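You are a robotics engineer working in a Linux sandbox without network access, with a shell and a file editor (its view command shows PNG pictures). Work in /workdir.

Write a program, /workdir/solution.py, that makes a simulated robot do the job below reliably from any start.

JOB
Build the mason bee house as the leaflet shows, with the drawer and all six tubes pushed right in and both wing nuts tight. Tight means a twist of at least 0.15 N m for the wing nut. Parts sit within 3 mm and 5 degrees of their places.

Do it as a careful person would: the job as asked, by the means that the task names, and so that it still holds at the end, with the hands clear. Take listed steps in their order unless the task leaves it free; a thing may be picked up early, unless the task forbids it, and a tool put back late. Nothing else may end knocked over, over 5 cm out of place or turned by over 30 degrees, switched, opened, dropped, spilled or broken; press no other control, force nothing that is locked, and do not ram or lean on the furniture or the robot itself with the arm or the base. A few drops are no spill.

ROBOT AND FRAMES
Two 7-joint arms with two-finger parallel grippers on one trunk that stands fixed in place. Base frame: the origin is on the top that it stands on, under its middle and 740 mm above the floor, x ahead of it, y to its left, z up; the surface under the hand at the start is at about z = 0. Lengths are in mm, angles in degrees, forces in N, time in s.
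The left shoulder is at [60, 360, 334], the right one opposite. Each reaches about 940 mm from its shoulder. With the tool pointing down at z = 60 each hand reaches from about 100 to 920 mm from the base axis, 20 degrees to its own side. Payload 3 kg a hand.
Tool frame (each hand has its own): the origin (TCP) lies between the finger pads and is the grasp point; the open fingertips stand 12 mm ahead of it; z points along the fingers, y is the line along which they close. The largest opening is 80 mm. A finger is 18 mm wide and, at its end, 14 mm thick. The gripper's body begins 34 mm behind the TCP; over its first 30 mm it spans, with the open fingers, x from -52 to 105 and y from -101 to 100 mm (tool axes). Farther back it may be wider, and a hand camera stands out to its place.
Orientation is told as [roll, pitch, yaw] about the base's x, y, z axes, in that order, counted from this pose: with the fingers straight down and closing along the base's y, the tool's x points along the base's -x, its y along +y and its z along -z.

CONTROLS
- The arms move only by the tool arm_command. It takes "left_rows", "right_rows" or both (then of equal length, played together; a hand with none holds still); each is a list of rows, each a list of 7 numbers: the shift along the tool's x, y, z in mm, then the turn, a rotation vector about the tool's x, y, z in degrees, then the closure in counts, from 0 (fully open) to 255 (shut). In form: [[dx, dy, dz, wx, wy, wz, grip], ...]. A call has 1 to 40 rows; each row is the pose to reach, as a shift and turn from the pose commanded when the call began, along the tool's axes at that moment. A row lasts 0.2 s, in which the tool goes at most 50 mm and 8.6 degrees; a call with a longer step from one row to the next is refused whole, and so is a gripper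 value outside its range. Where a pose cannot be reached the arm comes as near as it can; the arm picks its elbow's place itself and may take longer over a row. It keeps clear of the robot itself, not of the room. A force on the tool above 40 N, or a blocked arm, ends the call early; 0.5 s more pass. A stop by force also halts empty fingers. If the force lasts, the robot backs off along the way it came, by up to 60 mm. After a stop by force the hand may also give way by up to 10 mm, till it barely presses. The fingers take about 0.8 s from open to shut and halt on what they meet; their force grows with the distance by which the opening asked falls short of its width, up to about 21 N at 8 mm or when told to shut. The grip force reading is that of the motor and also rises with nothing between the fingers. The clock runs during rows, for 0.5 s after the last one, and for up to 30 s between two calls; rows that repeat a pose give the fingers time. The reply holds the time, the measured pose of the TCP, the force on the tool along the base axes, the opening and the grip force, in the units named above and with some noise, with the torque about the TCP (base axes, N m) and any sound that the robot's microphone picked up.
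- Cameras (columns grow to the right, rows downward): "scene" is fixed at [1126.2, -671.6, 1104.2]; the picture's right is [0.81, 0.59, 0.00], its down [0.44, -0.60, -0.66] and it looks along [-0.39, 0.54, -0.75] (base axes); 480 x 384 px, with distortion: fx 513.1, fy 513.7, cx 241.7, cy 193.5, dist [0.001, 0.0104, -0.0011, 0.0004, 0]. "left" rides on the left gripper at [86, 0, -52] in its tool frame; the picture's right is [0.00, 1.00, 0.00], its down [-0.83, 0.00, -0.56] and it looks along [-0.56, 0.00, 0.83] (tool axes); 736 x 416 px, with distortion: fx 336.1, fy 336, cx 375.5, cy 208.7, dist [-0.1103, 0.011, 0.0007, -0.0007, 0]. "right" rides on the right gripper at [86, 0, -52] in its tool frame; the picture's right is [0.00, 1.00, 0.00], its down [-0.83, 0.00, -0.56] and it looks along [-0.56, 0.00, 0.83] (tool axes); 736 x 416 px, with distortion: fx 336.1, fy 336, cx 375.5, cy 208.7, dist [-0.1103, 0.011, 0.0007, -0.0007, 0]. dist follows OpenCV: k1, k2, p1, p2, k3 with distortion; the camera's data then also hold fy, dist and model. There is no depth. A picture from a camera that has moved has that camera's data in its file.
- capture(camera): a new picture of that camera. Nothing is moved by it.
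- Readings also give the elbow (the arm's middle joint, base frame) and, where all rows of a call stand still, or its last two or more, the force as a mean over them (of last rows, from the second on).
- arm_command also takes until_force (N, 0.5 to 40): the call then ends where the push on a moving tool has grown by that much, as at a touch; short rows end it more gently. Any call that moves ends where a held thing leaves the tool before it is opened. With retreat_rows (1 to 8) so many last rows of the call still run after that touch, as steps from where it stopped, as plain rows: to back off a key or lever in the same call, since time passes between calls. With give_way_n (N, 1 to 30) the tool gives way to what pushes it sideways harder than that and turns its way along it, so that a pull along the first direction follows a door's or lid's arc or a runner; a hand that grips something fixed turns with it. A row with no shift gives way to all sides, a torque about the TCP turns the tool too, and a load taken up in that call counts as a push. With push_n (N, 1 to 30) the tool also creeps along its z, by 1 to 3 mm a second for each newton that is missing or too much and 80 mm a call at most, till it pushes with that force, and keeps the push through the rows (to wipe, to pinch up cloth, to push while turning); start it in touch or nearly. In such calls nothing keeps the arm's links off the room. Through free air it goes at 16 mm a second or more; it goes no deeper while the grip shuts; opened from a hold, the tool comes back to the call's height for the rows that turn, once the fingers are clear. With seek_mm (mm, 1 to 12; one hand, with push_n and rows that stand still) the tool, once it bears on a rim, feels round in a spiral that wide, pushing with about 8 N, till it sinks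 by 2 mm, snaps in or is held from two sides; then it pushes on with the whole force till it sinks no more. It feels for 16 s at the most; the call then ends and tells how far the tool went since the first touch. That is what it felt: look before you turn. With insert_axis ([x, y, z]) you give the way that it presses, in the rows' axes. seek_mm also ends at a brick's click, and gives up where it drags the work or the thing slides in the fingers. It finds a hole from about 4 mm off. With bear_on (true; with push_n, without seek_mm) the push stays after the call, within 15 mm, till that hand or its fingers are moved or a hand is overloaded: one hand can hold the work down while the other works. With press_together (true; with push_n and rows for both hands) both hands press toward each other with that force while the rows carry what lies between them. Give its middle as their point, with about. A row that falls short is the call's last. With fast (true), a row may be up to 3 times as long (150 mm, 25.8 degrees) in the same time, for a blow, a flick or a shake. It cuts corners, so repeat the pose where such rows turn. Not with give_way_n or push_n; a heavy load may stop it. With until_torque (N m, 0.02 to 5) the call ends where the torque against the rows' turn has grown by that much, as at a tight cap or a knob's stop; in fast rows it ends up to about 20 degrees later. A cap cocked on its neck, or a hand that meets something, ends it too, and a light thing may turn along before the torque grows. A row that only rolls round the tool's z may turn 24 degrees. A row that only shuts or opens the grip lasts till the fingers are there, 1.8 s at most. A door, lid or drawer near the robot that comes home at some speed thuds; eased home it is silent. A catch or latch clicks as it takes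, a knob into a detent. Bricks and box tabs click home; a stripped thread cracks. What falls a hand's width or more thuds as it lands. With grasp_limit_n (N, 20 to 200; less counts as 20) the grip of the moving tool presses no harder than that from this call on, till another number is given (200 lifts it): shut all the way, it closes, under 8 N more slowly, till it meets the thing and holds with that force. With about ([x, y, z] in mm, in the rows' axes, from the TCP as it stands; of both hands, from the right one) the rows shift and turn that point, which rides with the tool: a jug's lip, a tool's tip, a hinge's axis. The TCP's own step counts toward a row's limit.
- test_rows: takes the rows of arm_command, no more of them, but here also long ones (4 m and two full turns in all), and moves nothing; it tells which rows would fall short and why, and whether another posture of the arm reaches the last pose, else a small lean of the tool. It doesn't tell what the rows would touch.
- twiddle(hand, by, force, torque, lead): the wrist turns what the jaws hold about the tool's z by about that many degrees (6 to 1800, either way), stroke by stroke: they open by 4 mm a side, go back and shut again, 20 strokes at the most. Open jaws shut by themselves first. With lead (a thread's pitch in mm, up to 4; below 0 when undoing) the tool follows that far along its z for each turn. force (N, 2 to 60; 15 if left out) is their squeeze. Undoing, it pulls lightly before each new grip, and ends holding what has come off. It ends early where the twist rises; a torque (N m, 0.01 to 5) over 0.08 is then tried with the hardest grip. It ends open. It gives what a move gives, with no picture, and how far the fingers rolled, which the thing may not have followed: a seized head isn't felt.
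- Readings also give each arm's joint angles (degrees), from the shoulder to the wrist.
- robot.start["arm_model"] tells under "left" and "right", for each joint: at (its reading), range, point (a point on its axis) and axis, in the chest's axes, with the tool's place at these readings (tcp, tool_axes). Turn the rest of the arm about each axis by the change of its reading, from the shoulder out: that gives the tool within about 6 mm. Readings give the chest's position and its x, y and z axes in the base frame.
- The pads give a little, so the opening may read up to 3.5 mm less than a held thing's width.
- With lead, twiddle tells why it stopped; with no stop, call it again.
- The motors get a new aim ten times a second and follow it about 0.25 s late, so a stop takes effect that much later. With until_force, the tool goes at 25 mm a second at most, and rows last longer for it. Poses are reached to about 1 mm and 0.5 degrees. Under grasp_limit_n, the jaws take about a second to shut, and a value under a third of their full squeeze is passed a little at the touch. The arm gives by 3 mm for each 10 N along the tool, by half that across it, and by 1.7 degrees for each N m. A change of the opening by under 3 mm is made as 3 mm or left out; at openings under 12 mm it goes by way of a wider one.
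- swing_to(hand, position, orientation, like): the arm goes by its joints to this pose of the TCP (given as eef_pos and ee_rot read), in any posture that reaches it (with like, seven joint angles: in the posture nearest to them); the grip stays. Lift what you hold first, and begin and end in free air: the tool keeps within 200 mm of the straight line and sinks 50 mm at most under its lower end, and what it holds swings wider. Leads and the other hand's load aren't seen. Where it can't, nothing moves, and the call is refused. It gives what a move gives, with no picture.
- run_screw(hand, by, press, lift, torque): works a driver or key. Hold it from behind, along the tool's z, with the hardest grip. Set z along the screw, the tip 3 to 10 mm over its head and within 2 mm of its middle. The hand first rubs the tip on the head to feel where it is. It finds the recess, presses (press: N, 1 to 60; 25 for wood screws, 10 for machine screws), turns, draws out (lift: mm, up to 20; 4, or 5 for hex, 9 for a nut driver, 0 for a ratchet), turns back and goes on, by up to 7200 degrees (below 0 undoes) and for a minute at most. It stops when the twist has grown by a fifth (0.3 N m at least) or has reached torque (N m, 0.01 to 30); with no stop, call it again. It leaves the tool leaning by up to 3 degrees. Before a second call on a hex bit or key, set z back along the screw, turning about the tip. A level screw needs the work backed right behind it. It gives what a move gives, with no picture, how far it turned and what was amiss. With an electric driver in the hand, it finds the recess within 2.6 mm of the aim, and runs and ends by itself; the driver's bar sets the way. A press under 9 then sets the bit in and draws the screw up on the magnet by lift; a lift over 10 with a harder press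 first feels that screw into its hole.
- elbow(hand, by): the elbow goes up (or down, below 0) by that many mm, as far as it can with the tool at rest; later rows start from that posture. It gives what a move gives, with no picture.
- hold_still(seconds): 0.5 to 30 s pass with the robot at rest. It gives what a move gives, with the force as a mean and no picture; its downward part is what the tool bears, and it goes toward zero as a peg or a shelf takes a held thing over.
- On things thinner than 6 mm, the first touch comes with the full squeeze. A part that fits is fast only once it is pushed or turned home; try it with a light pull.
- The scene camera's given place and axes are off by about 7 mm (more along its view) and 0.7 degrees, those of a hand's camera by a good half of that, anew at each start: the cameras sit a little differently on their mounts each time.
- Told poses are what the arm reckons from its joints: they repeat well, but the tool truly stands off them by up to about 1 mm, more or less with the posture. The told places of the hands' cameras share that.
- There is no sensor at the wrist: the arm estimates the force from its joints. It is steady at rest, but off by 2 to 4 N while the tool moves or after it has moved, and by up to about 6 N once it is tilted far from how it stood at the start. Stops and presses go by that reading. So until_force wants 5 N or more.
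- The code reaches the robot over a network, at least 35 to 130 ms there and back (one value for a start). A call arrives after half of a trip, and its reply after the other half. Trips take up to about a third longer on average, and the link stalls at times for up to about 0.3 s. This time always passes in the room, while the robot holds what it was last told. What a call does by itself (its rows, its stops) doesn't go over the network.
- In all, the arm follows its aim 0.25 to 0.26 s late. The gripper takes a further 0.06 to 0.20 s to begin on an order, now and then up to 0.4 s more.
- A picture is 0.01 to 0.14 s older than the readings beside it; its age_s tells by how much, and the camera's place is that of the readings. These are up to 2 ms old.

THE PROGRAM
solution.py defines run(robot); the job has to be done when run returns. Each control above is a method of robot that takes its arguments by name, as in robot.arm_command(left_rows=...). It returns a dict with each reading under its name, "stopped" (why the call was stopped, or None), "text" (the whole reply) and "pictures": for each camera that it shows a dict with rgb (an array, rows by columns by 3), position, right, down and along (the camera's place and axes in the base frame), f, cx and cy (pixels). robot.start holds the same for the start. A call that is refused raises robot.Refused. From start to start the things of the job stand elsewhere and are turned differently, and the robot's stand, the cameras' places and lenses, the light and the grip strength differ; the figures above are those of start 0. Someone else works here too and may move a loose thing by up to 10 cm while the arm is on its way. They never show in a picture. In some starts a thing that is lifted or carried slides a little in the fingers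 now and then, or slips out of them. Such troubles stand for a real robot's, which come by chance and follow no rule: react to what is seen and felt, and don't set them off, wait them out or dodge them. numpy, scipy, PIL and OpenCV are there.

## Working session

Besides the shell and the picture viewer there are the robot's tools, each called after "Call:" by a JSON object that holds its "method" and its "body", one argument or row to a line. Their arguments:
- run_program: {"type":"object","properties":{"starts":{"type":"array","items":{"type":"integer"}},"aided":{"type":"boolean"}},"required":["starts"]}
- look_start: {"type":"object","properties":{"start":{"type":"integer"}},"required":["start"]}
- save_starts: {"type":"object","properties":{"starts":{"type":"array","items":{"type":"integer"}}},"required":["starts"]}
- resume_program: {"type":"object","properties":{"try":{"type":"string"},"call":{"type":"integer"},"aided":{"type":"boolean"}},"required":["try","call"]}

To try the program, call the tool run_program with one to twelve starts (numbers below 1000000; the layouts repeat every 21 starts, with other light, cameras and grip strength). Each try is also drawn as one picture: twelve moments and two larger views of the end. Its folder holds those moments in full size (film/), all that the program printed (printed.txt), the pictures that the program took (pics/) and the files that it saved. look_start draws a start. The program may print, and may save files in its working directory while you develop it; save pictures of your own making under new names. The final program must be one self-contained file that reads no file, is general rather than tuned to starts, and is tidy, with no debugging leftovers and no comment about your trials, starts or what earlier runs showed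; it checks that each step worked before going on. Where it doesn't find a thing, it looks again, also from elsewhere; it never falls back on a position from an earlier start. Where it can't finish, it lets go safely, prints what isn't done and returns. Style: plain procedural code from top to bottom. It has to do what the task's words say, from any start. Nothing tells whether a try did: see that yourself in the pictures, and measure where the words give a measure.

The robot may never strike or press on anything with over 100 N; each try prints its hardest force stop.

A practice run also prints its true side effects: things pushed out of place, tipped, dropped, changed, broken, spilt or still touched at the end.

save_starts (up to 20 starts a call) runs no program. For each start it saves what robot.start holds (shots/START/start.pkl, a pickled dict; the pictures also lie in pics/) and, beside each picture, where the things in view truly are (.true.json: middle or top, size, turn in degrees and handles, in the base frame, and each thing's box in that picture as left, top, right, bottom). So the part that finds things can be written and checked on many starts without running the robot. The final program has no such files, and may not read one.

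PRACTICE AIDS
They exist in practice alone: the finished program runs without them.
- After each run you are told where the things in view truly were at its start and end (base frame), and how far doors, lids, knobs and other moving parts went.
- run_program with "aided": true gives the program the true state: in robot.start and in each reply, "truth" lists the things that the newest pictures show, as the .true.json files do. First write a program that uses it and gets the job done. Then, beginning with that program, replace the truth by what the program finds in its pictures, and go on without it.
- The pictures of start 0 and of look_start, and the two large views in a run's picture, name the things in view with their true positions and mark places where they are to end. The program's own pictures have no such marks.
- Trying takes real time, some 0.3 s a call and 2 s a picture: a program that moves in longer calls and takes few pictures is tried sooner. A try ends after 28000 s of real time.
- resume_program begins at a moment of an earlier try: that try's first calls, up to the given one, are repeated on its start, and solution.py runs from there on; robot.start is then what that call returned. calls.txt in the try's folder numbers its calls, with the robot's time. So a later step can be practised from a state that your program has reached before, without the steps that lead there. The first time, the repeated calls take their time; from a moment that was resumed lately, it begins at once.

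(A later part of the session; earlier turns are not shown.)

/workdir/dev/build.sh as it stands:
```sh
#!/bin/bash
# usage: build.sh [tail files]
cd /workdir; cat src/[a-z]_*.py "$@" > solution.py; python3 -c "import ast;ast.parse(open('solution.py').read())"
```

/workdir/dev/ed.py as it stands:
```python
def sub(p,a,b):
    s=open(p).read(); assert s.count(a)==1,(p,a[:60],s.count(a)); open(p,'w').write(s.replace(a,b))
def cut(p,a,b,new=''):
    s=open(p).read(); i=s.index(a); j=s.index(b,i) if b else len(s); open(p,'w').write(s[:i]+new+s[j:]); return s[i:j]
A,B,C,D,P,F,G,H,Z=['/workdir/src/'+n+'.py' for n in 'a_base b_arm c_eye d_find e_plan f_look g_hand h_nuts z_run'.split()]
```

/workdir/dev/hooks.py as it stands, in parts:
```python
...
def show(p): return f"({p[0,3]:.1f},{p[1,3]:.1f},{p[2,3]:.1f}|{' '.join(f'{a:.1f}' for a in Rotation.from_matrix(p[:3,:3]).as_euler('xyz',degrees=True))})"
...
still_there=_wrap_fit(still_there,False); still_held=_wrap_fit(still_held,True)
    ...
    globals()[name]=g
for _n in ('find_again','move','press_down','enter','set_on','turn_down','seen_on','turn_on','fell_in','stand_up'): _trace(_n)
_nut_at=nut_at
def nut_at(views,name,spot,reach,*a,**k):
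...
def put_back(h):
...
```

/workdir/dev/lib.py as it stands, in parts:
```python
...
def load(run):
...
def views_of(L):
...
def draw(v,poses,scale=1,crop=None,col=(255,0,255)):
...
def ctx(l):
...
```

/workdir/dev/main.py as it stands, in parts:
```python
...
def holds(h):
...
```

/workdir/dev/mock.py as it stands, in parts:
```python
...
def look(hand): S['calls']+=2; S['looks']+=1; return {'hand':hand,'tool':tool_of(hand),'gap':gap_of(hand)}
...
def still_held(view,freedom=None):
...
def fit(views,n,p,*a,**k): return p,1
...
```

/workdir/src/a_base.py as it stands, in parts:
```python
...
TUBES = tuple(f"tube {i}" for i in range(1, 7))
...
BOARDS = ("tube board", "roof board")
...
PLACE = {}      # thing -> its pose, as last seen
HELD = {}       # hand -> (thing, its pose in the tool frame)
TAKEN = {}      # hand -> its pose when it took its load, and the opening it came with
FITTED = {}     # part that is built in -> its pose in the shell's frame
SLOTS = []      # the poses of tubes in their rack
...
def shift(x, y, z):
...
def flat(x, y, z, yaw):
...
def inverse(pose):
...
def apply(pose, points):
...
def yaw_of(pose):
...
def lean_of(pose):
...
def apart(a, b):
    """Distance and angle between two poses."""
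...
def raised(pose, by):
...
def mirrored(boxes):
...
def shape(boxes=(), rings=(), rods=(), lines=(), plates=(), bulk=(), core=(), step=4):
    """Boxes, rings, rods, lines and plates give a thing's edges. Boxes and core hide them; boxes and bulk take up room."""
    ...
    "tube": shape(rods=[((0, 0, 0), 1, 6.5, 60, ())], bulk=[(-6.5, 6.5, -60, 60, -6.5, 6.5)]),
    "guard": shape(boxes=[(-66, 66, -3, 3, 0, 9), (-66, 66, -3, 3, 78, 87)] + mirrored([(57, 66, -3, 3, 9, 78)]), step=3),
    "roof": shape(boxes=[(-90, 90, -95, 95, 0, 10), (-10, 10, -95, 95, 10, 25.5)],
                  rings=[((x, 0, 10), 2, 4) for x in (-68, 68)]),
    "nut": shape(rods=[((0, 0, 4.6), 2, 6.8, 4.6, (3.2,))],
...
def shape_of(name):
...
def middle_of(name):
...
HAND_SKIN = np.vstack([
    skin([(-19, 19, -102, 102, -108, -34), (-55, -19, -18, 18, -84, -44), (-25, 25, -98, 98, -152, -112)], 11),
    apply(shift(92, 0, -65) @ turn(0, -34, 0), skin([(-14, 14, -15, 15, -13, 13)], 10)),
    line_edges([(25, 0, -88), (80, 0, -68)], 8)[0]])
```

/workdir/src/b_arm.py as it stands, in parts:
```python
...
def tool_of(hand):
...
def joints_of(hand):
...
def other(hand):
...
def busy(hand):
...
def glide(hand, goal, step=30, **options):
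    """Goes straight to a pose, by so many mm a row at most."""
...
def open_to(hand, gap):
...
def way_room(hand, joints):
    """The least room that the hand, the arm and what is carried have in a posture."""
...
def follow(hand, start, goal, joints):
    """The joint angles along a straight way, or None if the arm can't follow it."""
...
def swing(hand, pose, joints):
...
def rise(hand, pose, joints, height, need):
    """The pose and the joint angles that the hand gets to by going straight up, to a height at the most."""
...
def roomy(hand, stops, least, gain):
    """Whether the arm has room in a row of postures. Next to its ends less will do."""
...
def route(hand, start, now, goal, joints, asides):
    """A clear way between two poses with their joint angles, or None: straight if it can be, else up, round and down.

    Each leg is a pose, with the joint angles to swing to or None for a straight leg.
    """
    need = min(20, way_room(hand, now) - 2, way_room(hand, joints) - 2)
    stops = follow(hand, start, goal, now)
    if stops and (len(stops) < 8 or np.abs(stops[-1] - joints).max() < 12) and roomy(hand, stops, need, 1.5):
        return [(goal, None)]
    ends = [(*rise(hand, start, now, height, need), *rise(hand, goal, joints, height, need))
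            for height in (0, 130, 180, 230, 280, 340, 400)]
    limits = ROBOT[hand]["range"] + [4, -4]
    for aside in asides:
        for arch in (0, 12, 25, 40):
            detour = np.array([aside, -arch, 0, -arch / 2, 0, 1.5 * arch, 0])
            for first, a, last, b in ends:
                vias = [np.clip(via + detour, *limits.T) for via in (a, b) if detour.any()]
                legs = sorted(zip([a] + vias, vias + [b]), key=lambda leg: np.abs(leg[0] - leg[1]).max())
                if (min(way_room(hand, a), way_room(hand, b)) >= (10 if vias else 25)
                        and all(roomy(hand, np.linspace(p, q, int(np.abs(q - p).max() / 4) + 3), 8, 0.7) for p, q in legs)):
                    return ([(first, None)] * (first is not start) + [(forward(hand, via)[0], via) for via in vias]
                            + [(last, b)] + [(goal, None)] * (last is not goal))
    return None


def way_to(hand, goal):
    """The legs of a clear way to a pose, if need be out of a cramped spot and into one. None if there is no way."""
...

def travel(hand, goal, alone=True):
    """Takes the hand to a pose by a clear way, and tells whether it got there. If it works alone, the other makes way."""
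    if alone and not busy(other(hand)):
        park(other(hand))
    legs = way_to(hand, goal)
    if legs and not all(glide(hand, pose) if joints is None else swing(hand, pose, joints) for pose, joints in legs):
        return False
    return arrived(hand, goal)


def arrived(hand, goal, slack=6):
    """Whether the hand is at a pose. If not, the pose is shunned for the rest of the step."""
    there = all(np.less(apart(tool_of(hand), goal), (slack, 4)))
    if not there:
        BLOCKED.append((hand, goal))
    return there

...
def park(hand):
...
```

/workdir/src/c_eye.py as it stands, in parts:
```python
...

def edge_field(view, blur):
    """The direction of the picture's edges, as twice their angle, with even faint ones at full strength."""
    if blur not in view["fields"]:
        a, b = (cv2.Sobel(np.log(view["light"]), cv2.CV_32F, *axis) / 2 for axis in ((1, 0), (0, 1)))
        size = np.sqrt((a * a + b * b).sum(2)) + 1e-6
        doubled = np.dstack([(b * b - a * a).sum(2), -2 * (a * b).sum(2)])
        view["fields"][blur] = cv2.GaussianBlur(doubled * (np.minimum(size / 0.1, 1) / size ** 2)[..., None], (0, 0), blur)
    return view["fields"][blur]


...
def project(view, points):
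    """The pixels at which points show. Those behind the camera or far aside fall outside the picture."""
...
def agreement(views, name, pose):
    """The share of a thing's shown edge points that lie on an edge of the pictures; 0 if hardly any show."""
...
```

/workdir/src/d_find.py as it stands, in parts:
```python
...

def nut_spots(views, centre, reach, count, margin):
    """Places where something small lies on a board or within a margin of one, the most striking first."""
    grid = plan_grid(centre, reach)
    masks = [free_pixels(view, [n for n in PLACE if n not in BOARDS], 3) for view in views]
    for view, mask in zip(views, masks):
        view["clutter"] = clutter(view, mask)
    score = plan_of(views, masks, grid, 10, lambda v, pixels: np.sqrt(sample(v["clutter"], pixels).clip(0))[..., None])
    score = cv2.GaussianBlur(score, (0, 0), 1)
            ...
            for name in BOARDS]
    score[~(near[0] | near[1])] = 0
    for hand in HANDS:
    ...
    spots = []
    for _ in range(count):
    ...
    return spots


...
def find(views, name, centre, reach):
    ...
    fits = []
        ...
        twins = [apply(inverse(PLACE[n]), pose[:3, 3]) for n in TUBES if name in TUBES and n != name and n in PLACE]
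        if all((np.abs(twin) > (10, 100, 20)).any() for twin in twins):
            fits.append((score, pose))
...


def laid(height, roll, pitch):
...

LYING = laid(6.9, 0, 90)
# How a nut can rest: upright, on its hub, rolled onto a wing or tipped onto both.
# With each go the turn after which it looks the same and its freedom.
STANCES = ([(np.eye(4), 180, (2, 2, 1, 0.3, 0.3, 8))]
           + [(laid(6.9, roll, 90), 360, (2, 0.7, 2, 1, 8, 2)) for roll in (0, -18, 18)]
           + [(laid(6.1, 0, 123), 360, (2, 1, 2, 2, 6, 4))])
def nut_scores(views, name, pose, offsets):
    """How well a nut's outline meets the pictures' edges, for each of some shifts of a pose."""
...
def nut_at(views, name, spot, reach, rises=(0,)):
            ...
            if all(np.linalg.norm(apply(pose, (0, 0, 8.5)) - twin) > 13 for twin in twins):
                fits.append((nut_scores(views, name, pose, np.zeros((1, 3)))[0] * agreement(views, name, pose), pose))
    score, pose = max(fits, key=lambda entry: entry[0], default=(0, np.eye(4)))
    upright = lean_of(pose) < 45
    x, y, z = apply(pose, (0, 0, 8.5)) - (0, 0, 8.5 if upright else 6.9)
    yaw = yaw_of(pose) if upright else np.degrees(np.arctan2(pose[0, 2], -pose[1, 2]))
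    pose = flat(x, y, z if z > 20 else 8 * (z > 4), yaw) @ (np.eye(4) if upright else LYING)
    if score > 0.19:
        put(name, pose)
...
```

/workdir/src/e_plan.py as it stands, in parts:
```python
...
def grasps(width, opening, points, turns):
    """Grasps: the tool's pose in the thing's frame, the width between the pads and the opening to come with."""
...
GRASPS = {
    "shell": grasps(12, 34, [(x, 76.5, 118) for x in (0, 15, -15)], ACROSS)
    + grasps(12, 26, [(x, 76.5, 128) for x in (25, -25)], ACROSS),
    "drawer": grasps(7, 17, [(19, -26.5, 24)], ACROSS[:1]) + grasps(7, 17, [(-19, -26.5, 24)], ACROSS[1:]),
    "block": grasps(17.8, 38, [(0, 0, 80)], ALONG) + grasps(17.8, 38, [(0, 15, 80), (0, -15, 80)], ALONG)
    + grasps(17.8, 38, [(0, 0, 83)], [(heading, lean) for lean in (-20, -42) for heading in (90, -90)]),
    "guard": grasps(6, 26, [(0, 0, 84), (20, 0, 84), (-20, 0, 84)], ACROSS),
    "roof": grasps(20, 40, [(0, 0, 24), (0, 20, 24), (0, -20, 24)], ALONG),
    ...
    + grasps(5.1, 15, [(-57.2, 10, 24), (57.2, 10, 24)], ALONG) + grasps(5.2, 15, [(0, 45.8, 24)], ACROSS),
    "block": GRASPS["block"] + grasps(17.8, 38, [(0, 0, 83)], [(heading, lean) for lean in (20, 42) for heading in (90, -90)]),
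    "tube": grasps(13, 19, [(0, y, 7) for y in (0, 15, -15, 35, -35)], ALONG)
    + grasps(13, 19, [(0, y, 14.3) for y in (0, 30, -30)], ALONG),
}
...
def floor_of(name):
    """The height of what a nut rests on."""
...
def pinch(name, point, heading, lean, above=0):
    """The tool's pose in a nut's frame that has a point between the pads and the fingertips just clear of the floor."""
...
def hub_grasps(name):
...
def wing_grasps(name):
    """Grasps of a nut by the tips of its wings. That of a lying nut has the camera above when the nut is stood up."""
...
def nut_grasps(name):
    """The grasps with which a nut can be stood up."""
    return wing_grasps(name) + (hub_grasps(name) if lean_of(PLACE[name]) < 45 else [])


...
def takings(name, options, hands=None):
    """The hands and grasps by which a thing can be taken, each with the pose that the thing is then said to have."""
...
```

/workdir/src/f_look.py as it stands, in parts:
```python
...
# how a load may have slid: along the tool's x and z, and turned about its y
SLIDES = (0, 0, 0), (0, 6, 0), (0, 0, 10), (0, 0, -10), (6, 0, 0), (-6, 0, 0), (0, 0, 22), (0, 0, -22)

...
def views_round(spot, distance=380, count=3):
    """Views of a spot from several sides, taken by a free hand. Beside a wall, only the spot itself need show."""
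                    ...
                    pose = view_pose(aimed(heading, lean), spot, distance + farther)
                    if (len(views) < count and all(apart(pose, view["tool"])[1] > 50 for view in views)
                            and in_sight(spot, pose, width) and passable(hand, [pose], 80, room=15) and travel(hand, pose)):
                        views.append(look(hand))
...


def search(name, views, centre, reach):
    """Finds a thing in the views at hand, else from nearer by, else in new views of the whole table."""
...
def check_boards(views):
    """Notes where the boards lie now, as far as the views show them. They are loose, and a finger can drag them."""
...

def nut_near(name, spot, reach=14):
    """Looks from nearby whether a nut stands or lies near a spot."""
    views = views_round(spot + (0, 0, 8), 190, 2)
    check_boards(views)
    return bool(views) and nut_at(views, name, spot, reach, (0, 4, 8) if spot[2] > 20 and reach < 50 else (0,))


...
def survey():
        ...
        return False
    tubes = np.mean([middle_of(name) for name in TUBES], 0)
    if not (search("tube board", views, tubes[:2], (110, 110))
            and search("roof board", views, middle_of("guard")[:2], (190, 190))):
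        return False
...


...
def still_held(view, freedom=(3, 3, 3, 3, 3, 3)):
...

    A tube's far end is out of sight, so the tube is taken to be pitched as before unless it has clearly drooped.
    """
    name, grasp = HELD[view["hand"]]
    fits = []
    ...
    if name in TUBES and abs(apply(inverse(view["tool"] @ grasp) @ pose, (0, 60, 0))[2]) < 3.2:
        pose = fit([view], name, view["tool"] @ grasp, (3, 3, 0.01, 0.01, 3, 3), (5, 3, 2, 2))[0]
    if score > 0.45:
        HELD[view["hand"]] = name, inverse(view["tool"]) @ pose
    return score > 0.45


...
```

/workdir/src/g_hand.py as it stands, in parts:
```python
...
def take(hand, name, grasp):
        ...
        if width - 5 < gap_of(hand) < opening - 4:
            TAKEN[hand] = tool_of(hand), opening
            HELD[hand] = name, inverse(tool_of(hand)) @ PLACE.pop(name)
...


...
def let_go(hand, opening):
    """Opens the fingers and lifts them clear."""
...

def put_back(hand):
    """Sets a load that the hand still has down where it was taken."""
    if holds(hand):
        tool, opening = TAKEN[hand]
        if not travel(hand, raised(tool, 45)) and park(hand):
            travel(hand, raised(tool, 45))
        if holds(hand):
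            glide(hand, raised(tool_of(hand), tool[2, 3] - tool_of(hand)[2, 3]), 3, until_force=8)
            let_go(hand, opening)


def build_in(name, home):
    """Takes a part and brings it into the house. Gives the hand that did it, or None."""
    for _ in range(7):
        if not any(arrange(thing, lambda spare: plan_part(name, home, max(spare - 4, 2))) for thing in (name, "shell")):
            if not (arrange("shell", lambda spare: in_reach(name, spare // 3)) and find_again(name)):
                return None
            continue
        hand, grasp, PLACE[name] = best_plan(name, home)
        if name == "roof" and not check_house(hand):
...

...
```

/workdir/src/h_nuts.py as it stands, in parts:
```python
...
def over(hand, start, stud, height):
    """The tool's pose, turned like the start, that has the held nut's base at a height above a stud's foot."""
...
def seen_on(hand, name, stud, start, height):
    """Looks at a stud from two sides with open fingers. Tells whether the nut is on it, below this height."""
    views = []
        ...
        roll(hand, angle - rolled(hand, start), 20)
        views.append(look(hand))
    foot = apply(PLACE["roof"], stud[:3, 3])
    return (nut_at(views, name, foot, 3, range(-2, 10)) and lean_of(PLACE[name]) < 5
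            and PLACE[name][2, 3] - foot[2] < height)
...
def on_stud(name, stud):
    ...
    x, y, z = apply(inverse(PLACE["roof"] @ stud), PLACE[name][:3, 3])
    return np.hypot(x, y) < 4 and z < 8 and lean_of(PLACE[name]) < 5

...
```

View /workdir/pics/a.png

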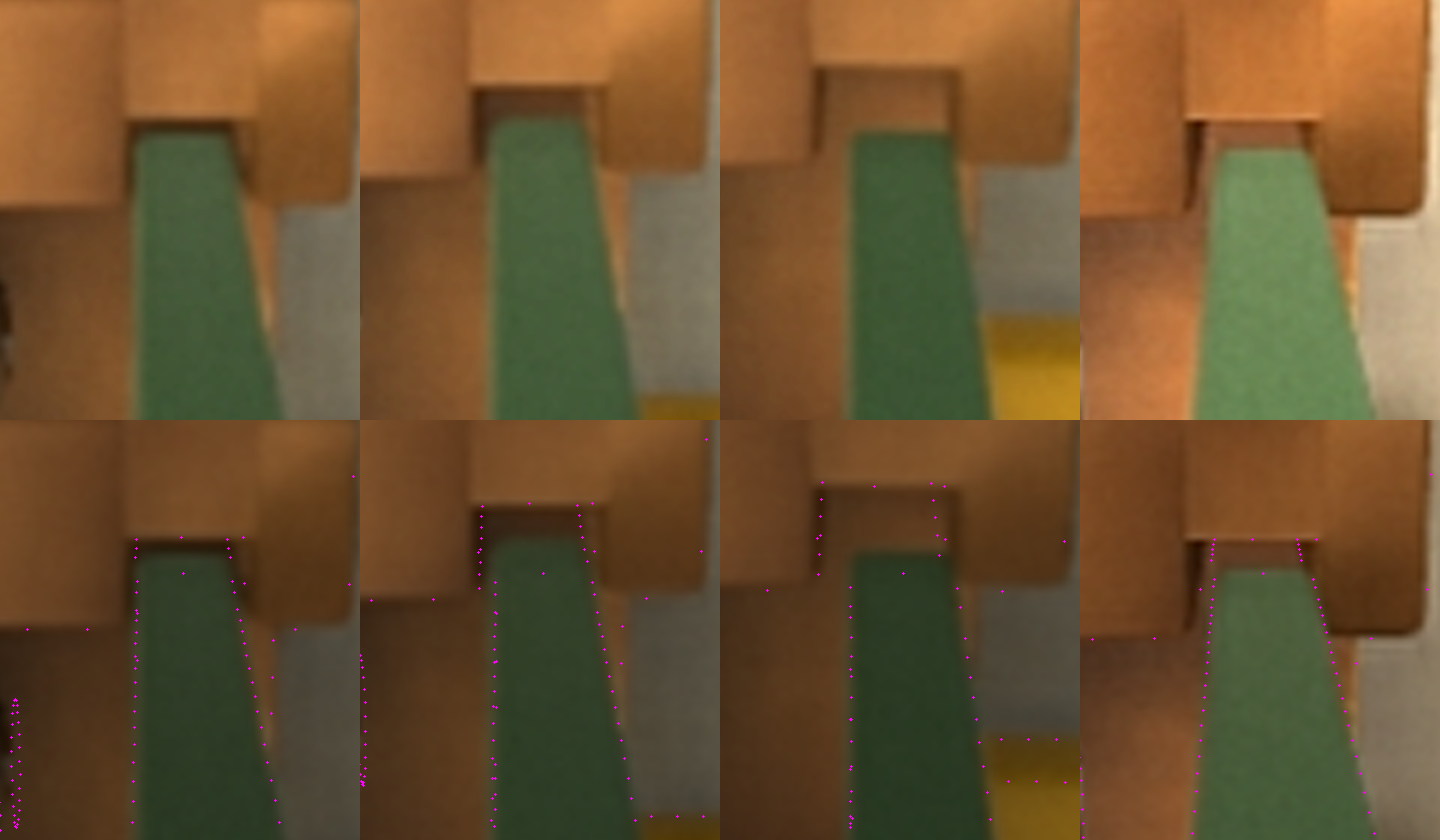

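```bash
cd /workdir && rm -rf /tmp/src_bak8 && cp -r src /tmp/src_bak8 && python - <<'E'
exec(open('dev/ed.py').read())
# guard: more points on its short edges
sub(A,'''    "guard": shape(boxes=[(-66, 66, -3, 3, 0, 9), (-66, 66, -3, 3, 78, 87)] + mirrored([(57, 66, -3, 3, 9, 78)]), step=3),
''','''    "guard": shape(boxes=[(-66, 66, -3, 3, 0, 9), (-66, 66, -3, 3, 78, 87)] + mirrored([(57, 66, -3, 3, 9, 78)]),
                   lines=[np.linspace((x, -2, z), (x, 2, z), 13) for x in (-66, 66) for z in (0, 87)], step=3),
''')
# block: steep grasps only for moving
sub(P,'''    + grasps(17.8, 38, [(0, 0, 83)], [(heading, lean) for lean in (-20, -42) for heading in (90, -90)]),
''','''    + grasps(17.8, 38, [(0, 0, 83)], [(90, -20), (-90, -20)]),
''')
sub(P,'''    "block": GRASPS["block"] + grasps(17.8, 38, [(0, 0, 83)], [(heading, lean) for lean in (20, 42) for heading in (90, -90)]),
''','''    "block": GRASPS["block"]
    + grasps(17.8, 38, [(0, 0, 83)], [(heading, lean) for lean in (20, -42, 42) for heading in (90, -90)]),
''')
# roof refit
sub(H,'''        views.append(look(hand))
    foot = apply''','''        views.append(look(hand))
        still_there(views[-1], "roof")
    foot = apply''')
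sub(H,'''Looks at a stud from two sides with open fingers. Tells whether the nut is on it, below this height."""''','''Looks at the roof from two sides with open fingers. Tells whether the nut is on the stud, below this height."""''')
sub(H,'np.hypot(x, y) < 4 and','np.hypot(x, y) < 7 and')
# upset nuts
sub(D,'''LYING = laid(6.9, 0, 90)
# How a nut can rest: upright, on its hub, rolled onto a wing or tipped onto both.
# With each go the turn after which it looks the same and its freedom.
STANCES = ([(np.eye(4), 180, (2, 2, 1, 0.3, 0.3, 8))]
''','''LYING, UPSET = laid(6.9, 0, 90), laid(8.5, 0, 180)
# How a nut can rest: upright, upside down, on its hub, rolled onto a wing or tipped onto both.
# With each go the turn after which it looks the same and its freedom.
STANCES = ([(stance, 180, (2, 2, 1, 0.3, 0.3, 8)) for stance in (np.eye(4), UPSET)]
''')
sub(D,'''                fits.append((nut_scores(views, name, pose, np.zeros((1, 3)))[0] * agreement(views, name, pose), pose))
    score, pose = max(fits, key=lambda entry: entry[0], default=(0, np.eye(4)))
    upright = lean_of(pose) < 45
    x, y, z = apply(pose, (0, 0, 8.5)) - (0, 0, 8.5 if upright else 6.9)
    yaw = yaw_of(pose) if upright else np.degrees(np.arctan2(pose[0, 2], -pose[1, 2]))
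    pose = flat(x, y, z if z > 20 else 8 * (z > 4), yaw) @ (np.eye(4) if upright else LYING)
''','''                score = nut_scores(views, name, pose, np.zeros((1, 3)))[0] * agreement(views, name, pose)
                fits.append((score * (0.8 if stance is UPSET else 1), pose))
    score, pose = max(fits, key=lambda entry: entry[0], default=(0, np.eye(4)))
    stance = np.eye(4) if lean_of(pose) < 45 else LYING if lean_of(pose) < 160 else UPSET
    x, y, z = apply(pose @ inverse(stance) @ shift(*apply(stance, (0, 0, 8.5))), (0, 0, 0)) - apply(stance, (0, 0, 8.5))
    yaw = np.degrees(np.arctan2(pose[0, 2], -pose[1, 2])) if stance is LYING else yaw_of(pose)
    pose = flat(x, y, z if z > 20 else 8 * (z > 4), yaw) @ stance
''')
sub(D,"apply(pose @ inverse(stance) @ shift(*apply(stance, (0, 0, 8.5))), (0, 0, 0)) - apply(stance, (0, 0, 8.5))","apply(pose, (0, 0, 8.5)) - apply(stance, (0, 0, 8.5))")
sub(P,'''    """The grasps with which a nut can be stood up."""
    return wing_grasps(name) + (hub_grasps(name) if lean_of(PLACE[name]) < 45 else [])
''','''    """The grasps with which a nut can be stood up. One that is upside down has none."""
    lean = lean_of(PLACE[name])
    return (wing_grasps(name) if lean < 160 else []) + (hub_grasps(name) if lean < 45 else [])


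def topplings(name):
    """Grasps beside a nut that is upside down: as the fingers close, the one pushes it over."""
    middle, yaw = middle_of(name), yaw_of(PLACE[name])
    return [(pinch(name, apply(flat(*middle, yaw), (0, aside, 0)), yaw + side, lean, 9), 24, 54)
            for lean in (0, -22, 22) for aside in (12, -12) for side in (0, 180)]
''')
sub(F,'''def nut_near(name, spot, reach=14):
    """Looks from nearby whether a nut stands or lies near a spot."""
    views = views_round(spot + (0, 0, 8), 190, 2)
    check_boards(views)
    return bool(views) and nut_at(views, name, spot, reach, (0, 4, 8) if spot[2] > 20 and reach < 50 else (0,))
''','''def topple(name):
    """Pushes over a nut that stands on the tips of its wings. Tells whether a hand got to it."""
    for hand, (local, width, opening), pose in takings(name, topplings(name)):
        open_to(hand, opening)
        if travel(hand, raised(pose @ local, 55)):
            glide(hand, pose @ local, 4, until_force=8)
            open_to(hand, width)
            glide(hand, raised(pose @ local, 55), 8)
            return True
    return False


def nut_near(name, spot, reach=14, tries=3):
    """Looks from nearby whether a nut stands or lies near a spot. One that is upside down is toppled and sought anew."""
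    views = views_round(spot + (0, 0, 8), 190, 2)
    check_boards(views)
    for view in views if spot[2] > 20 else ():
        still_there(view, "roof")
    if not (views and nut_at(views, name, spot, reach, (0, 4, 8) if spot[2] > 20 and reach < 50 else (0,))):
        return False
    if tries and lean_of(PLACE[name]) > 160 and topple(name):
        return nut_near(name, np.r_[PLACE.pop(name)[:2, 3], spot[2]], 30, tries - 1)
    return True
''')
# work area
sub(D,'''def nut_spots(views, centre, reach, count, margin):''','''def in_area(points, margin):
    """Which points lie, along the table, within a margin of the boards. What stands beyond them is not known."""
    frame = inverse(PLACE["tube board"])
    ends = np.vstack([apply(frame @ PLACE[name], shape_of(name)["points"]) for name in BOARDS])[:, 0]
    along = apply(frame, points)[..., 0]
    return (along > ends.min() - margin) & (along < ends.max() + margin)


def nut_spots(views, centre, reach, count, margin):''')
sub(D,"score[~(near[0] | near[1])] = 0","score[~((near[0] | near[1]) & in_area(grid, 90))] = 0")
sub(D,'''        if all((np.abs(twin) > (10, 100, 20)).any() for twin in twins):''','''        if all((np.abs(twin) > (10, 100, 20)).any() for twin in twins) and (not SLOTS or in_area(pose[:3, 3], 110)):''')
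sub(F,'''                    if (len(views) < count and all(apart(pose, view["tool"])[1] > 50 for view in views)
                            and in_sight''','''                    safe = not SLOTS or pose[2, 3] > 320 or in_area(apply(pose, HAND_SKIN), 150).all()
                    if (safe and len(views) < count and all(apart(pose, view["tool"])[1] > 50 for view in views)
                            and in_sight''')
sub(F,'''    tubes = np.mean([middle_of(name) for name in TUBES], 0)
    if not (search("tube board", views, tubes[:2], (110, 110))
''','''    tubes = np.median([middle_of(name) for name in TUBES], 0)
    strays = [name for name in TUBES if np.linalg.norm(middle_of(name) - tubes) > 150]
    if not (all(search(name, views, tubes[:2], (130, 130)) for name in strays)
            and search("tube board", views, tubes[:2], (130, 130))
''')
# retreat from what stopped an empty hand
sub(B,'''    """Takes the hand to a pose by a clear way, and tells whether it got there. If it works alone, the other makes way."""
    if alone and not busy(other(hand)):
        park(other(hand))
    legs = way_to(hand, goal)
    if legs and not all(glide(hand, pose) if joints is None else swing(hand, pose, joints) for pose, joints in legs):
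        return False
    return arrived(hand, goal)
''','''    """Takes the hand to a pose by a clear way, and tells whether it got there. If it works alone, the other makes way.

    An empty hand that meets something goes back to where it was free.
    """
    if alone and not busy(other(hand)):
        park(other(hand))
    for leg in way_to(hand, goal) or ():
        back = tool_of(hand), None if leg[1] is None else joints_of(hand)
        if not go(hand, *leg):
            if hand in HELD:
                return False
            go(hand, *back)
            break
    return arrived(hand, goal)
''')
sub(B,'''def travel(hand''','''def go(hand, pose, joints):
    return glide(hand, pose) if joints is None else swing(hand, pose, joints)


def travel(hand''')
# tubes travel high, droop is found and allowed for
sub(B,'''    Each leg is a pose, with the joint angles to swing to or None for a straight leg.
    """
    need = min(20, way_room(hand, now) - 2, way_room(hand, joints) - 2)
    stops = follow(hand, start, goal, now)
    if stops and (len(stops) < 8 or np.abs(stops[-1] - joints).max() < 12) and roomy(hand, stops, need, 1.5):
        return [(goal, None)]
    ends = [(*rise(hand, start, now, height, need), *rise(hand, goal, joints, height, need))
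            for height in (0, 130, 180, 230, 280, 340, 400)]
''','''    Each leg is a pose, with the joint angles to swing to or None for a straight leg. A tube may droop, so it goes high.
    """
    need = min(20, way_room(hand, now) - 2, way_room(hand, joints) - 2)
    high = hand in HELD and HELD[hand][0] in TUBES
    stops = follow(hand, start, goal, now)
    if stops and (len(stops) < 8 or not high and np.abs(stops[-1] - joints).max() < 12) and roomy(hand, stops, need, 1.5):
        return [(goal, None)]
    ends = [(*rise(hand, start, now, height, need), *rise(hand, goal, joints, height, need))
            for height in ((240, 280, 340, 400, 180) if high else (0, 130, 180, 230, 280, 340, 400))]
''')
sub(F,"SLIDES = (0, 0, 0), (0, 6, 0), (0, 0, 10), (0, 0, -10), (6, 0, 0), (-6, 0, 0), (0, 0, 22), (0, 0, -22)",
"SLIDES = [(0, 0, 0), (0, 6, 0), (6, 0, 0), (-6, 0, 0)] + [(0, 0, tilt) for tilt in (-10, 10, -22, 22, -34, 34, -46, -60)]")
sub(F,'''        pose = fit([view], name, view["tool"] @ grasp, (3, 3, 0.01, 0.01, 3, 3), (5, 3, 2, 2))[0]
''','''        pose = fit([view], name, view["tool"] @ grasp, (3, 3, 0.01, 0.01, 3, 3), (5, 3, 2, 2))[0]
    elif len(fits) > 1:
        pose, score = fit([view], name, pose, freedom, (8, 5, 3, 2, 2))
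''')
sub(A,"TAKEN = {}      # hand -> its pose when it took its load, and the opening it came with","TAKEN = {}      # hand -> its pose when it took its load, the opening it came with, and the load's pose")
sub(G,"TAKEN[hand] = tool_of(hand), opening","TAKEN[hand] = tool_of(hand), opening, PLACE[name]")
cut(G,'def put_back(hand):','def build_in','''def put_back(hand):
    """Sets a load that the hand still has down where it was taken. A drooping tube is set on its far end first."""
    if holds(hand):
        tool, opening, stood = TAKEN[hand]
        first = tool
        if HELD[hand][0] in TUBES:
            x, y, z = apply(stood, (0, 60, 0)) - apply(tool @ HELD[hand][1], (0, 60, 0))
            first = shift(x, y, max(z, 0)) @ tool
        if not travel(hand, raised(first, 45)) and park(hand):
            travel(hand, raised(first, 45))
        if holds(hand):
            glide(hand, raised(tool_of(hand), first[2, 3] - tool_of(hand)[2, 3]), 3, until_force=8)
            if first is not tool and apart(tool_of(hand), first)[0] < 15:
                glide(hand, tool, 3, until_force=8)
                HELD[hand] = HELD[hand][0], inverse(tool) @ stood
            let_go(hand, opening)


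''')
E
grep -n "TAKEN" dev/*.py | head; dev/build.sh dev/hooks.py dev/main.py; python dev/smoke.py | tail -2; cat dev/mocks.sh; (W=400 dev/mocks.sh - 18 19 > /tmp/m1.txt 2>&1 &) ; python - <<'E'
exec(open('/workdir/dev/lib.py').read())
for run,idx in (('044_start147',(78,80,82,85)),('044_start150',(71,)),('044_start151',(71,73)),('044_start152',(73,)),('044_start149',(77,))):
    L=load(run)
    for i in idx:
        ctx(L[i]); v=views_of([L[i]])[0]; still_held(v); g=HELD['left'][1]; old=L[i+1]['held']['left'][1]
        print(run,i,np.round(apply(inverse(old)@g,(66,0,0))-(66,0,0),2),show(inverse(g)),round(agreement([v],'guard',v['tool']@g),2))
L=load('044_start145')
for i in (54,56):
    ctx(L[54]); v=views_of([L[i]])[0]; g=HELD['right'][1]; print(still_held(v),show(inverse(g)@HELD['right'][1]))
for run,a,spot in (('044_start146',(97,98),(531,-228,8)),('044_start146',(115,116),(530,-230,8)),('044_start146',(91,),(524,-230,8))):
    L=load(run); ctx(L[a[0]]); PLACE.pop('nut 2',None); V=views_of([L[i] for i in a]); print(nut_at(V,'nut 2',np.array(spot,float),14), 'nut 2' in PLACE and (show(PLACE['nut 2']),floor_of('nut 2'),nut_scores(V,'nut 2',PLACE['nut 2'],np.zeros((1,3))),agreement(V,'nut 2',PLACE['nut 2'])))
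for run,a in (('044_start148',(133,134)),('044_start152',(127,128)),('044_start148',(135,136)),('044_start152',(129,130))):
    L=load(run); ctx(L[a[0]]); V=views_of([L[i] for i in a])
    for v in V: print(run,still_there(v,'roof'),show(PLACE['roof']),np.round(apply(PLACE['roof'],(68,0,10)),1))
    print(nut_at(V,'nut 2',apply(PLACE['roof'],(68,0,10)),3,range(-2,10)),show(PLACE['nut 2']))
E
```

```text
dev/hooks.py:20:    STATES[round(ROBOT['now']['time_s'],1)]=pickle.dumps((tag,GRIP,MOUNT,WHITE,PLACE,HELD,FITTED,HOLDING,TAKEN,SLOTS,{h:ROBOT[h] for h in HANDS},CALLS[0]))
dev/hooks.py:35:                for a,b in zip((GRIP,MOUNT,WHITE,PLACE,HELD,FITTED,HOLDING,TAKEN),ds): a.update(b)
short_of_home(tube 1) = -0.7 c0
[np.float64(0.07897818562042147), np.float64(-0.7499999999999716)]
#!/bin/bash
# usage: mocks.sh EVENTS start...
ev=$1; shift; rm -f /tmp/mock.txt
printf '%s\n' "$@" | xargs -P 2 -I{} sh -c "python /workdir/dev/mock.py $ev {} >> /tmp/mock.txt 2>&1"
sort -n /tmp/mock.txt | sed 's/The bee house is built\./OK/; s/plan_place//g' | cut -c1-${W:-420}
044_start147 78 [2.15 0.4  0.07] (-0.5,0.1,84.7|179.9 0.4 0.0) 0.83
044_start147 80 [4.38 0.57 1.09] (0.1,0.1,85.6|180.0 3.0 0.1) 0.85
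044_start147 82 [2.64 0.47 0.51] (-0.2,0.0,84.0|-179.9 3.2 0.1) 0.88
044_start147 85 [2.97 0.45 0.42] (-0.1,0.0,83.5|-179.9 6.5 0.1) 0.86
044_start150 71 [ 0.12  0.1  -0.48] (0.4,-0.0,85.5|-179.9 0.2 0.1) 0.94
044_start151 71 [ 1.08 -0.11 -0.51] (1.0,-0.0,85.5|-180.0 0.6 -0.0) 0.89
044_start151 73 [ 0.95 -0.05 -0.91] (1.1,-0.0,85.6|179.9 0.7 -0.0) 0.92
044_start152 73 [-1.47  0.43 -0.77] (0.4,-0.1,85.4|179.9 -0.1 0.1) 0.87
044_start149 77 [ 1.32 -0.07  0.49] (0.4,-0.0,86.8|-179.8 1.7 0.0) 0.89
True (-4.5,-11.0,-37.2|-35.6 3.5 3.4)
True (-4.2,-10.5,-37.2|-33.7 2.9 3.5)
True ('(526.4,-232.0,25.0|180.0 0.0 58.0)', 8, array([0.5574559]), np.float32(0.8562975))
True ('(526.1,-231.9,25.0|180.0 0.0 58.1)', 8, array([0.53953965]), np.float32(0.8363707))
True ('(527.0,-230.9,25.0|180.0 0.0 57.7)', 8, array([0.56267535]), np.float32(0.46135202))
044_start148 True (562.0,28.2,136.5|-0.1 -0.2 -16.8) [627.1   8.6 146.8]
044_start148 True (562.2,28.6,136.5|-0.0 -0.3 -16.8) [627.2   9.  146.8]
True (626.1,9.1,152.5|0.0 0.0 162.6)
044_start152 True (533.8,37.6,136.5|-0.0 -0.0 0.4) [601.8  38.1 146.5]
044_start152 True (533.2,37.0,136.4|-0.0 -0.1 0.6) [601.1  37.7 146.6]
True (600.1,38.2,152.4|0.0 0.0 -2.7)
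044_start148 True (562.4,28.7,136.5|-0.1 -0.0 -17.0) [627.5   8.9 146.5]
044_start148 True (562.1,28.4,136.4|0.1 -0.1 -16.9) [627.2   8.7 146.5]
True (626.2,9.0,152.6|0.0 0.0 162.8)
044_start152 True (534.4,38.0,136.6|0.3 0.5 0.8) [602.4  38.9 146. ]
044_start152 True (533.8,37.5,136.6|0.1 0.1 0.6) [601.8  38.2 146.6]
True (600.5,39.1,153.1|0.0 0.0 -3.1)
```

```bash
cd /workdir && python - <<'E'
exec(open('dev/ed.py').read())
sub(F,'''        pose, score = fit([view], name, pose, freedom, (8, 5, 3, 2, 2))
''','''        pose, score = fit([view], name, pose, freedom, (8, 5, 3, 2, 2))
    if name == "guard":
        pose = fit([hues_of(view)], name, pose, (3, 0.1, 0.1, 0.01, 3, 0.01), (10, 6, 4, 2))[0]
''')
sub(F,'''so the tube is taken to be pitched as before unless it has clearly drooped.
''','''so the tube is taken to be pitched as before unless it has clearly drooped.
    The guard's lower end is told from the slot next to it by its colour.
''')
sub(C,'''def edge_field(view, blur):''','''def hues_of(view):
    """The view without its light and shade, so that only changes of colour make edges."""
    return {**view, "light": np.exp(np.insert(view["tint"], 1, 0, axis=2) / 2), "fields": {}}


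def edge_field(view, blur):''')
E
python - <<'E'
exec(open('/workdir/dev/lib.py').read())
ims=[]
for run,idx in (('044_start147',(76,77,78,80,82,85,118)),('044_start150',(69,70,71,72)),('044_start151',(71,73)),('044_start152',(73,)),('044_start149',(77,)),('044_start146',(85,))):
    L=load(run)
    for i in idx:
        ctx(L[i]); v=views_of([L[i]])[0]; still_held(v); g=HELD['left'][1]; old=L[i+1]['held'].get('left',L[i]['held']['left'])[1]
        print(run,i,np.round(apply(inverse(old)@g,(66,0,0))-(66,0,0),2),show(inverse(g)),round(agreement([v],'guard',v['tool']@g),2))
        G=v['tool']@g; c=project(v,apply(G,(66,0,0)))
        ims.append(np.clip(draw(v,{'guard':G},5,(c[0]-18,c[1]-18,36,44))*1.4,0,255).astype(np.uint8))
cv2.imwrite('pics/a.png',np.vstack([np.hstack(ims[:8]),np.hstack(ims[8:16])])[...,::-1])
E
cat /tmp/m1.txt
```

```text
044_start147 76 [ 0.68 -0.01 -0.62] (-0.2,0.1,84.5|179.9 -0.3 0.2) 0.98
044_start147 77 [2.11 0.47 0.76] (0.0,0.1,84.5|179.9 0.2 0.1) 0.81
044_start147 78 [ 1.36  0.38 -0.06] (0.2,0.1,84.7|179.9 0.4 0.0) 0.76
044_start147 80 [ 2.15  0.52 -0.32] (0.7,0.1,85.6|180.0 1.9 0.1) 0.82
044_start147 82 [2.53 0.51 0.81] (0.4,-0.0,84.0|-179.9 3.5 0.1) 0.84
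044_start147 85 [2.74 0.47 0.61] (0.4,-0.0,83.5|-179.9 6.7 0.1) 0.75
044_start147 118 [ 0.71  0.93 -1.67] (2.3,0.1,85.8|179.3 8.9 0.1) 0.65
044_start150 69 [ 0.94  0.11 -0.1 ] (1.4,0.0,85.9|-179.8 0.8 0.1) 0.89
044_start150 70 [ 0.65  0.08 -0.28] (0.4,-0.0,85.6|-179.8 0.2 0.0) 0.99
044_start150 71 [ 0.17  0.11 -0.46] (0.4,-0.0,85.5|-179.9 0.2 0.1) 0.94
044_start150 72 [-0.46  0.34 -0.33] (0.4,-0.0,84.9|179.9 -0.2 -0.0) 0.99
044_start151 71 [ 0.97 -0.06  0.09] (1.9,-0.1,85.5|-180.0 1.1 -0.0) 0.82
044_start151 73 [ 1.02  0.01 -0.23] (1.9,-0.1,85.6|179.9 1.3 -0.0) 0.86
044_start152 73 [-1.41  0.46 -0.73] (0.4,-0.1,85.4|179.9 -0.0 0.1) 0.88
044_start149 77 [ 0.32 -0.03 -0.71] (-0.2,-0.1,86.8|-179.8 0.7 0.0) 0.75
044_start146 85 [ 0.27 -0.   -0.21] (-1.3,-0.0,85.1|-179.9 0.8 -0.2) 0.9
```

View /workdir/pics/a.png

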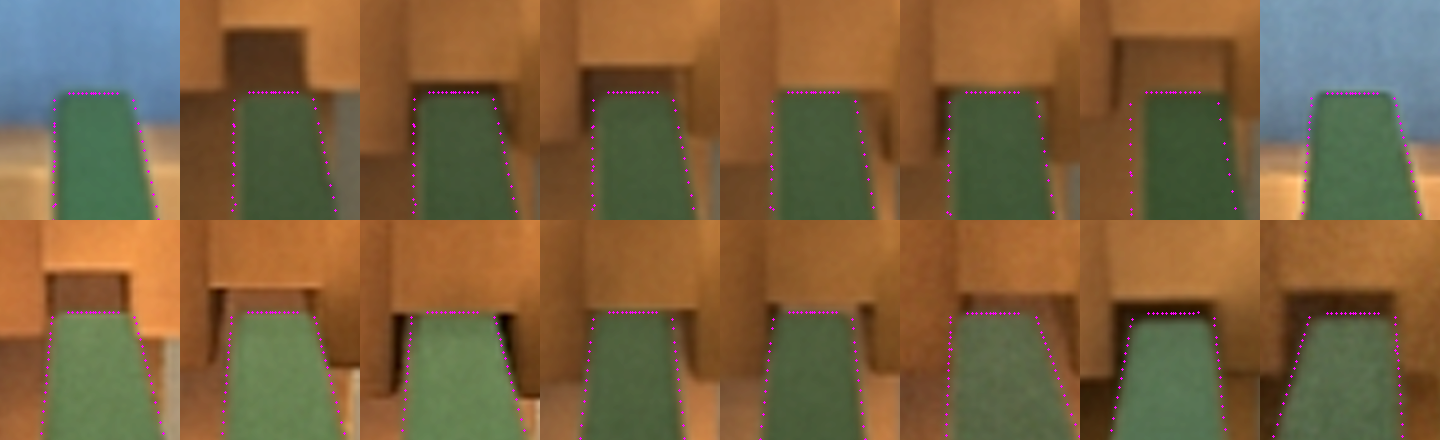

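```bash
cd /workdir && sed -i 's/(3, 0.1, 0.1, 0.01, 3, 0.01), (10, 6, 4, 2)/(3, 1, 0.1, 1, 3, 0.01), (10, 6, 4, 2)/' src/f_look.py && python - <<'E'
exec(open('/workdir/dev/lib.py').read())
ims=[]
for run,idx in (('044_start147',(76,77,78,80,82,85,118)),('044_start150',(69,70,71,72)),('044_start151',(71,73)),('044_start152',(73,)),('044_start149',(77,)),('044_start146',(85,))):
    L=load(run)
    for i in idx:
        ctx(L[i]); v=views_of([L[i]])[0]; still_held(v); g=HELD['left'][1]; old=L[i+1]['held'].get('left',L[i]['held']['left'])[1]
        print(run,i,np.round(apply(inverse(old)@g,(66,0,0))-(66,0,0),2),show(inverse(g)),round(agreement([v],'guard',v['tool']@g),2))
        G=v['tool']@g; c=project(v,apply(G,(66,0,0)))
        ims.append(np.clip(draw(v,{'guard':G},5,(c[0]-18,c[1]-18,36,44))*1.4,0,255).astype(np.uint8))
cv2.imwrite('pics/a.png',np.vstack([np.hstack(ims[:8]),np.hstack(ims[8:16])])[...,::-1])
E
cat /tmp/m1.txt; cat /tmp/mock.txt | cut -c1-400
```

```text
044_start147 76 [ 0.68 -0.12 -0.61] (-0.2,0.1,84.5|-180.0 -0.3 0.2) 0.99
044_start147 77 [2.13 0.35 0.94] (0.2,0.0,84.5|-180.0 0.3 0.1) 0.88
044_start147 78 [ 1.35  0.16 -0.04] (0.2,0.0,84.7|-179.9 0.4 0.0) 0.79
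044_start147 80 [ 2.16  0.4  -0.23] (0.8,0.1,85.6|-180.0 1.9 0.1) 0.87
044_start147 82 [2.52 0.38 0.82] (0.4,-0.0,84.0|-179.8 3.5 0.1) 0.89
044_start147 85 [2.74 0.39 0.63] (0.4,-0.0,83.5|-179.8 6.7 0.1) 0.77
044_start147 118 [ 0.79  0.42 -1.38] (2.6,0.1,85.8|179.7 9.1 0.2) 0.59
044_start150 69 [ 0.95 -0.04  0.01] (1.5,0.0,85.9|-179.7 0.9 0.1) 0.88
044_start150 70 [ 0.65  0.09 -0.28] (0.4,-0.0,85.6|-179.8 0.2 0.0) 0.99
044_start150 71 [ 0.16  0.02 -0.47] (0.4,-0.0,85.5|-179.9 0.2 0.1) 0.95
044_start150 72 [-0.46  0.24 -0.33] (0.4,-0.0,84.9|-180.0 -0.2 -0.0) 0.92
044_start151 71 [0.97 0.04 0.08] (1.9,-0.1,85.5|179.9 1.1 -0.0) 0.82
044_start151 73 [ 1.02  0.04 -0.24] (1.9,-0.1,85.6|179.9 1.3 -0.0) 0.86
044_start152 73 [-1.42  0.37 -0.74] (0.4,-0.1,85.4|180.0 -0.0 0.1) 0.88
044_start149 77 [ 0.29  0.04 -0.72] (-0.1,-0.1,86.8|-179.9 0.7 0.0) 0.78
044_start146 85 [ 0.26  0.1  -0.23] (-1.3,0.0,85.1|-180.0 0.8 -0.2) 0.88
19/19 The bee house is built. c650 51s end(479,-36,13) | plan_place(shell)(485,-41,75); plan_place(shell)(485,-58,15); plan_place(nut 2)(447,-224,27); travel(right) failed in steady
```

View /workdir/pics/a.png

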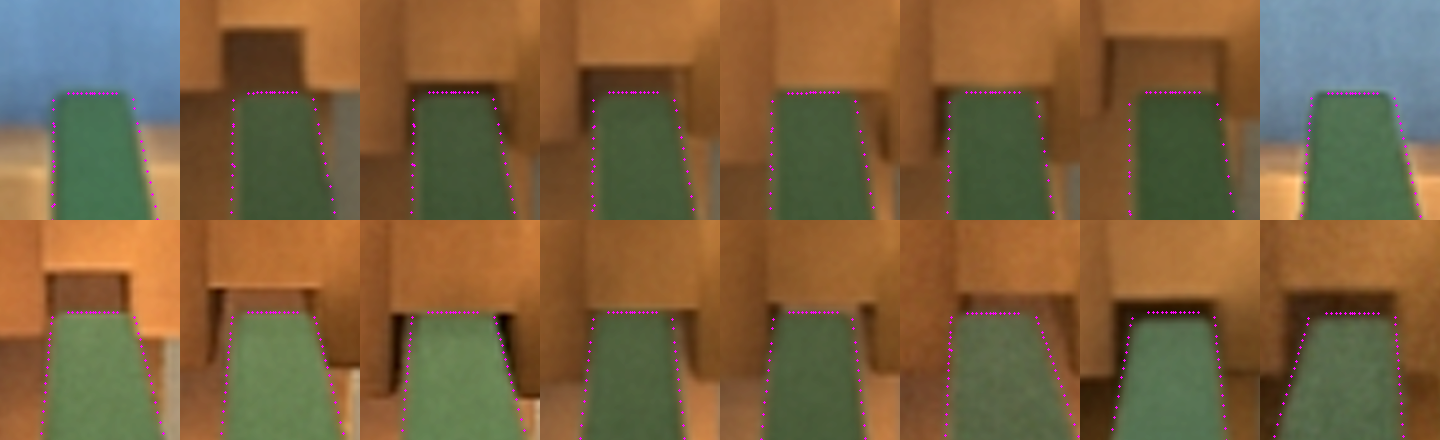

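```bash
cd /workdir && cat > dev/o_upset.py <<'E'
exec(open('/workdir/dev/lib.py').read())
import re
n=bad=0
for run in sys.argv[1:]:
    L=load(run)
    for m in re.finditer(r'v(\d+)-(\d+) (nut \d) r(\d+) \(([^,]+),([^,]+),([^|]+)\|(\S+) \S+ (\S+)\)',open(f'/workdir/runs/{run}/full.txt').read()):
        if float(m[8])>45 and n%3: n+=1; continue
        a,b=int(m[1]),int(m[2]); ctx(L[a]); V=views_of(L[a:b+1]); z=float(m[7])-(6.9 if float(m[8])>45 else 0)
        PLACE.pop(m[3],None)
        ok=nut_at(V,m[3],np.array([float(m[5]),float(m[6]),z]),7); n+=1
        if ok and abs(lean_of(PLACE[m[3]])-float(m[8]))>10: bad+=1; print(run,m[0],show(PLACE[m[3]]))
print(n,bad)
E
timeout 500 python dev/o_upset.py 044_start147 044_start148 044_start149 044_start150 044_start151 044_start152 044_start146 042_start136 042_start137 042_start139; cat /tmp/m1.txt
```

```text
044_start146 v306-307 nut 2 r14 (523.2,-227.3,8.0|0.0 0.0 69.9) (526.1,-231.8,25.0|180.0 0.0 58.9)
044_start146 v308-308 nut 2 r7 (528.0,-227.0,8.0|0.0 0.0 30.1) (526.3,-231.1,25.0|180.0 0.0 59.6)
240 2
18/18 OK c721 86s end(475,-96,-31) | (block)(181,-205,-45); (shell)(469,-126,-30); (tube 6)None; (shell)(468,-106,-33); (nut 1)(289,-181,158); short left release; travel(left) failed in steady; travel(left) failed in front_view
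19/19 OK c650 51s end(479,-36,13) | (shell)(485,-41,75); (shell)(485,-58,15); (nut 2)(447,-224,27); travel(right) failed in steady
```

```bash
cd /workdir && sed -i "s/'fell_in','stand_up'):/'fell_in','stand_up','topple'):/" dev/hooks.py && dev/build.sh dev/hooks.py dev/main.py && python dev/smoke.py 2>&1 | tail -2; python -m pyflakes solution.py 2>/dev/null | head; awk 'length>128' src/*.py | wc -l
```

```text
short_of_home(tube 1) = -0.7 c0
[np.float64(0.07897818562042147), np.float64(-0.7499999999999716)]
3
```

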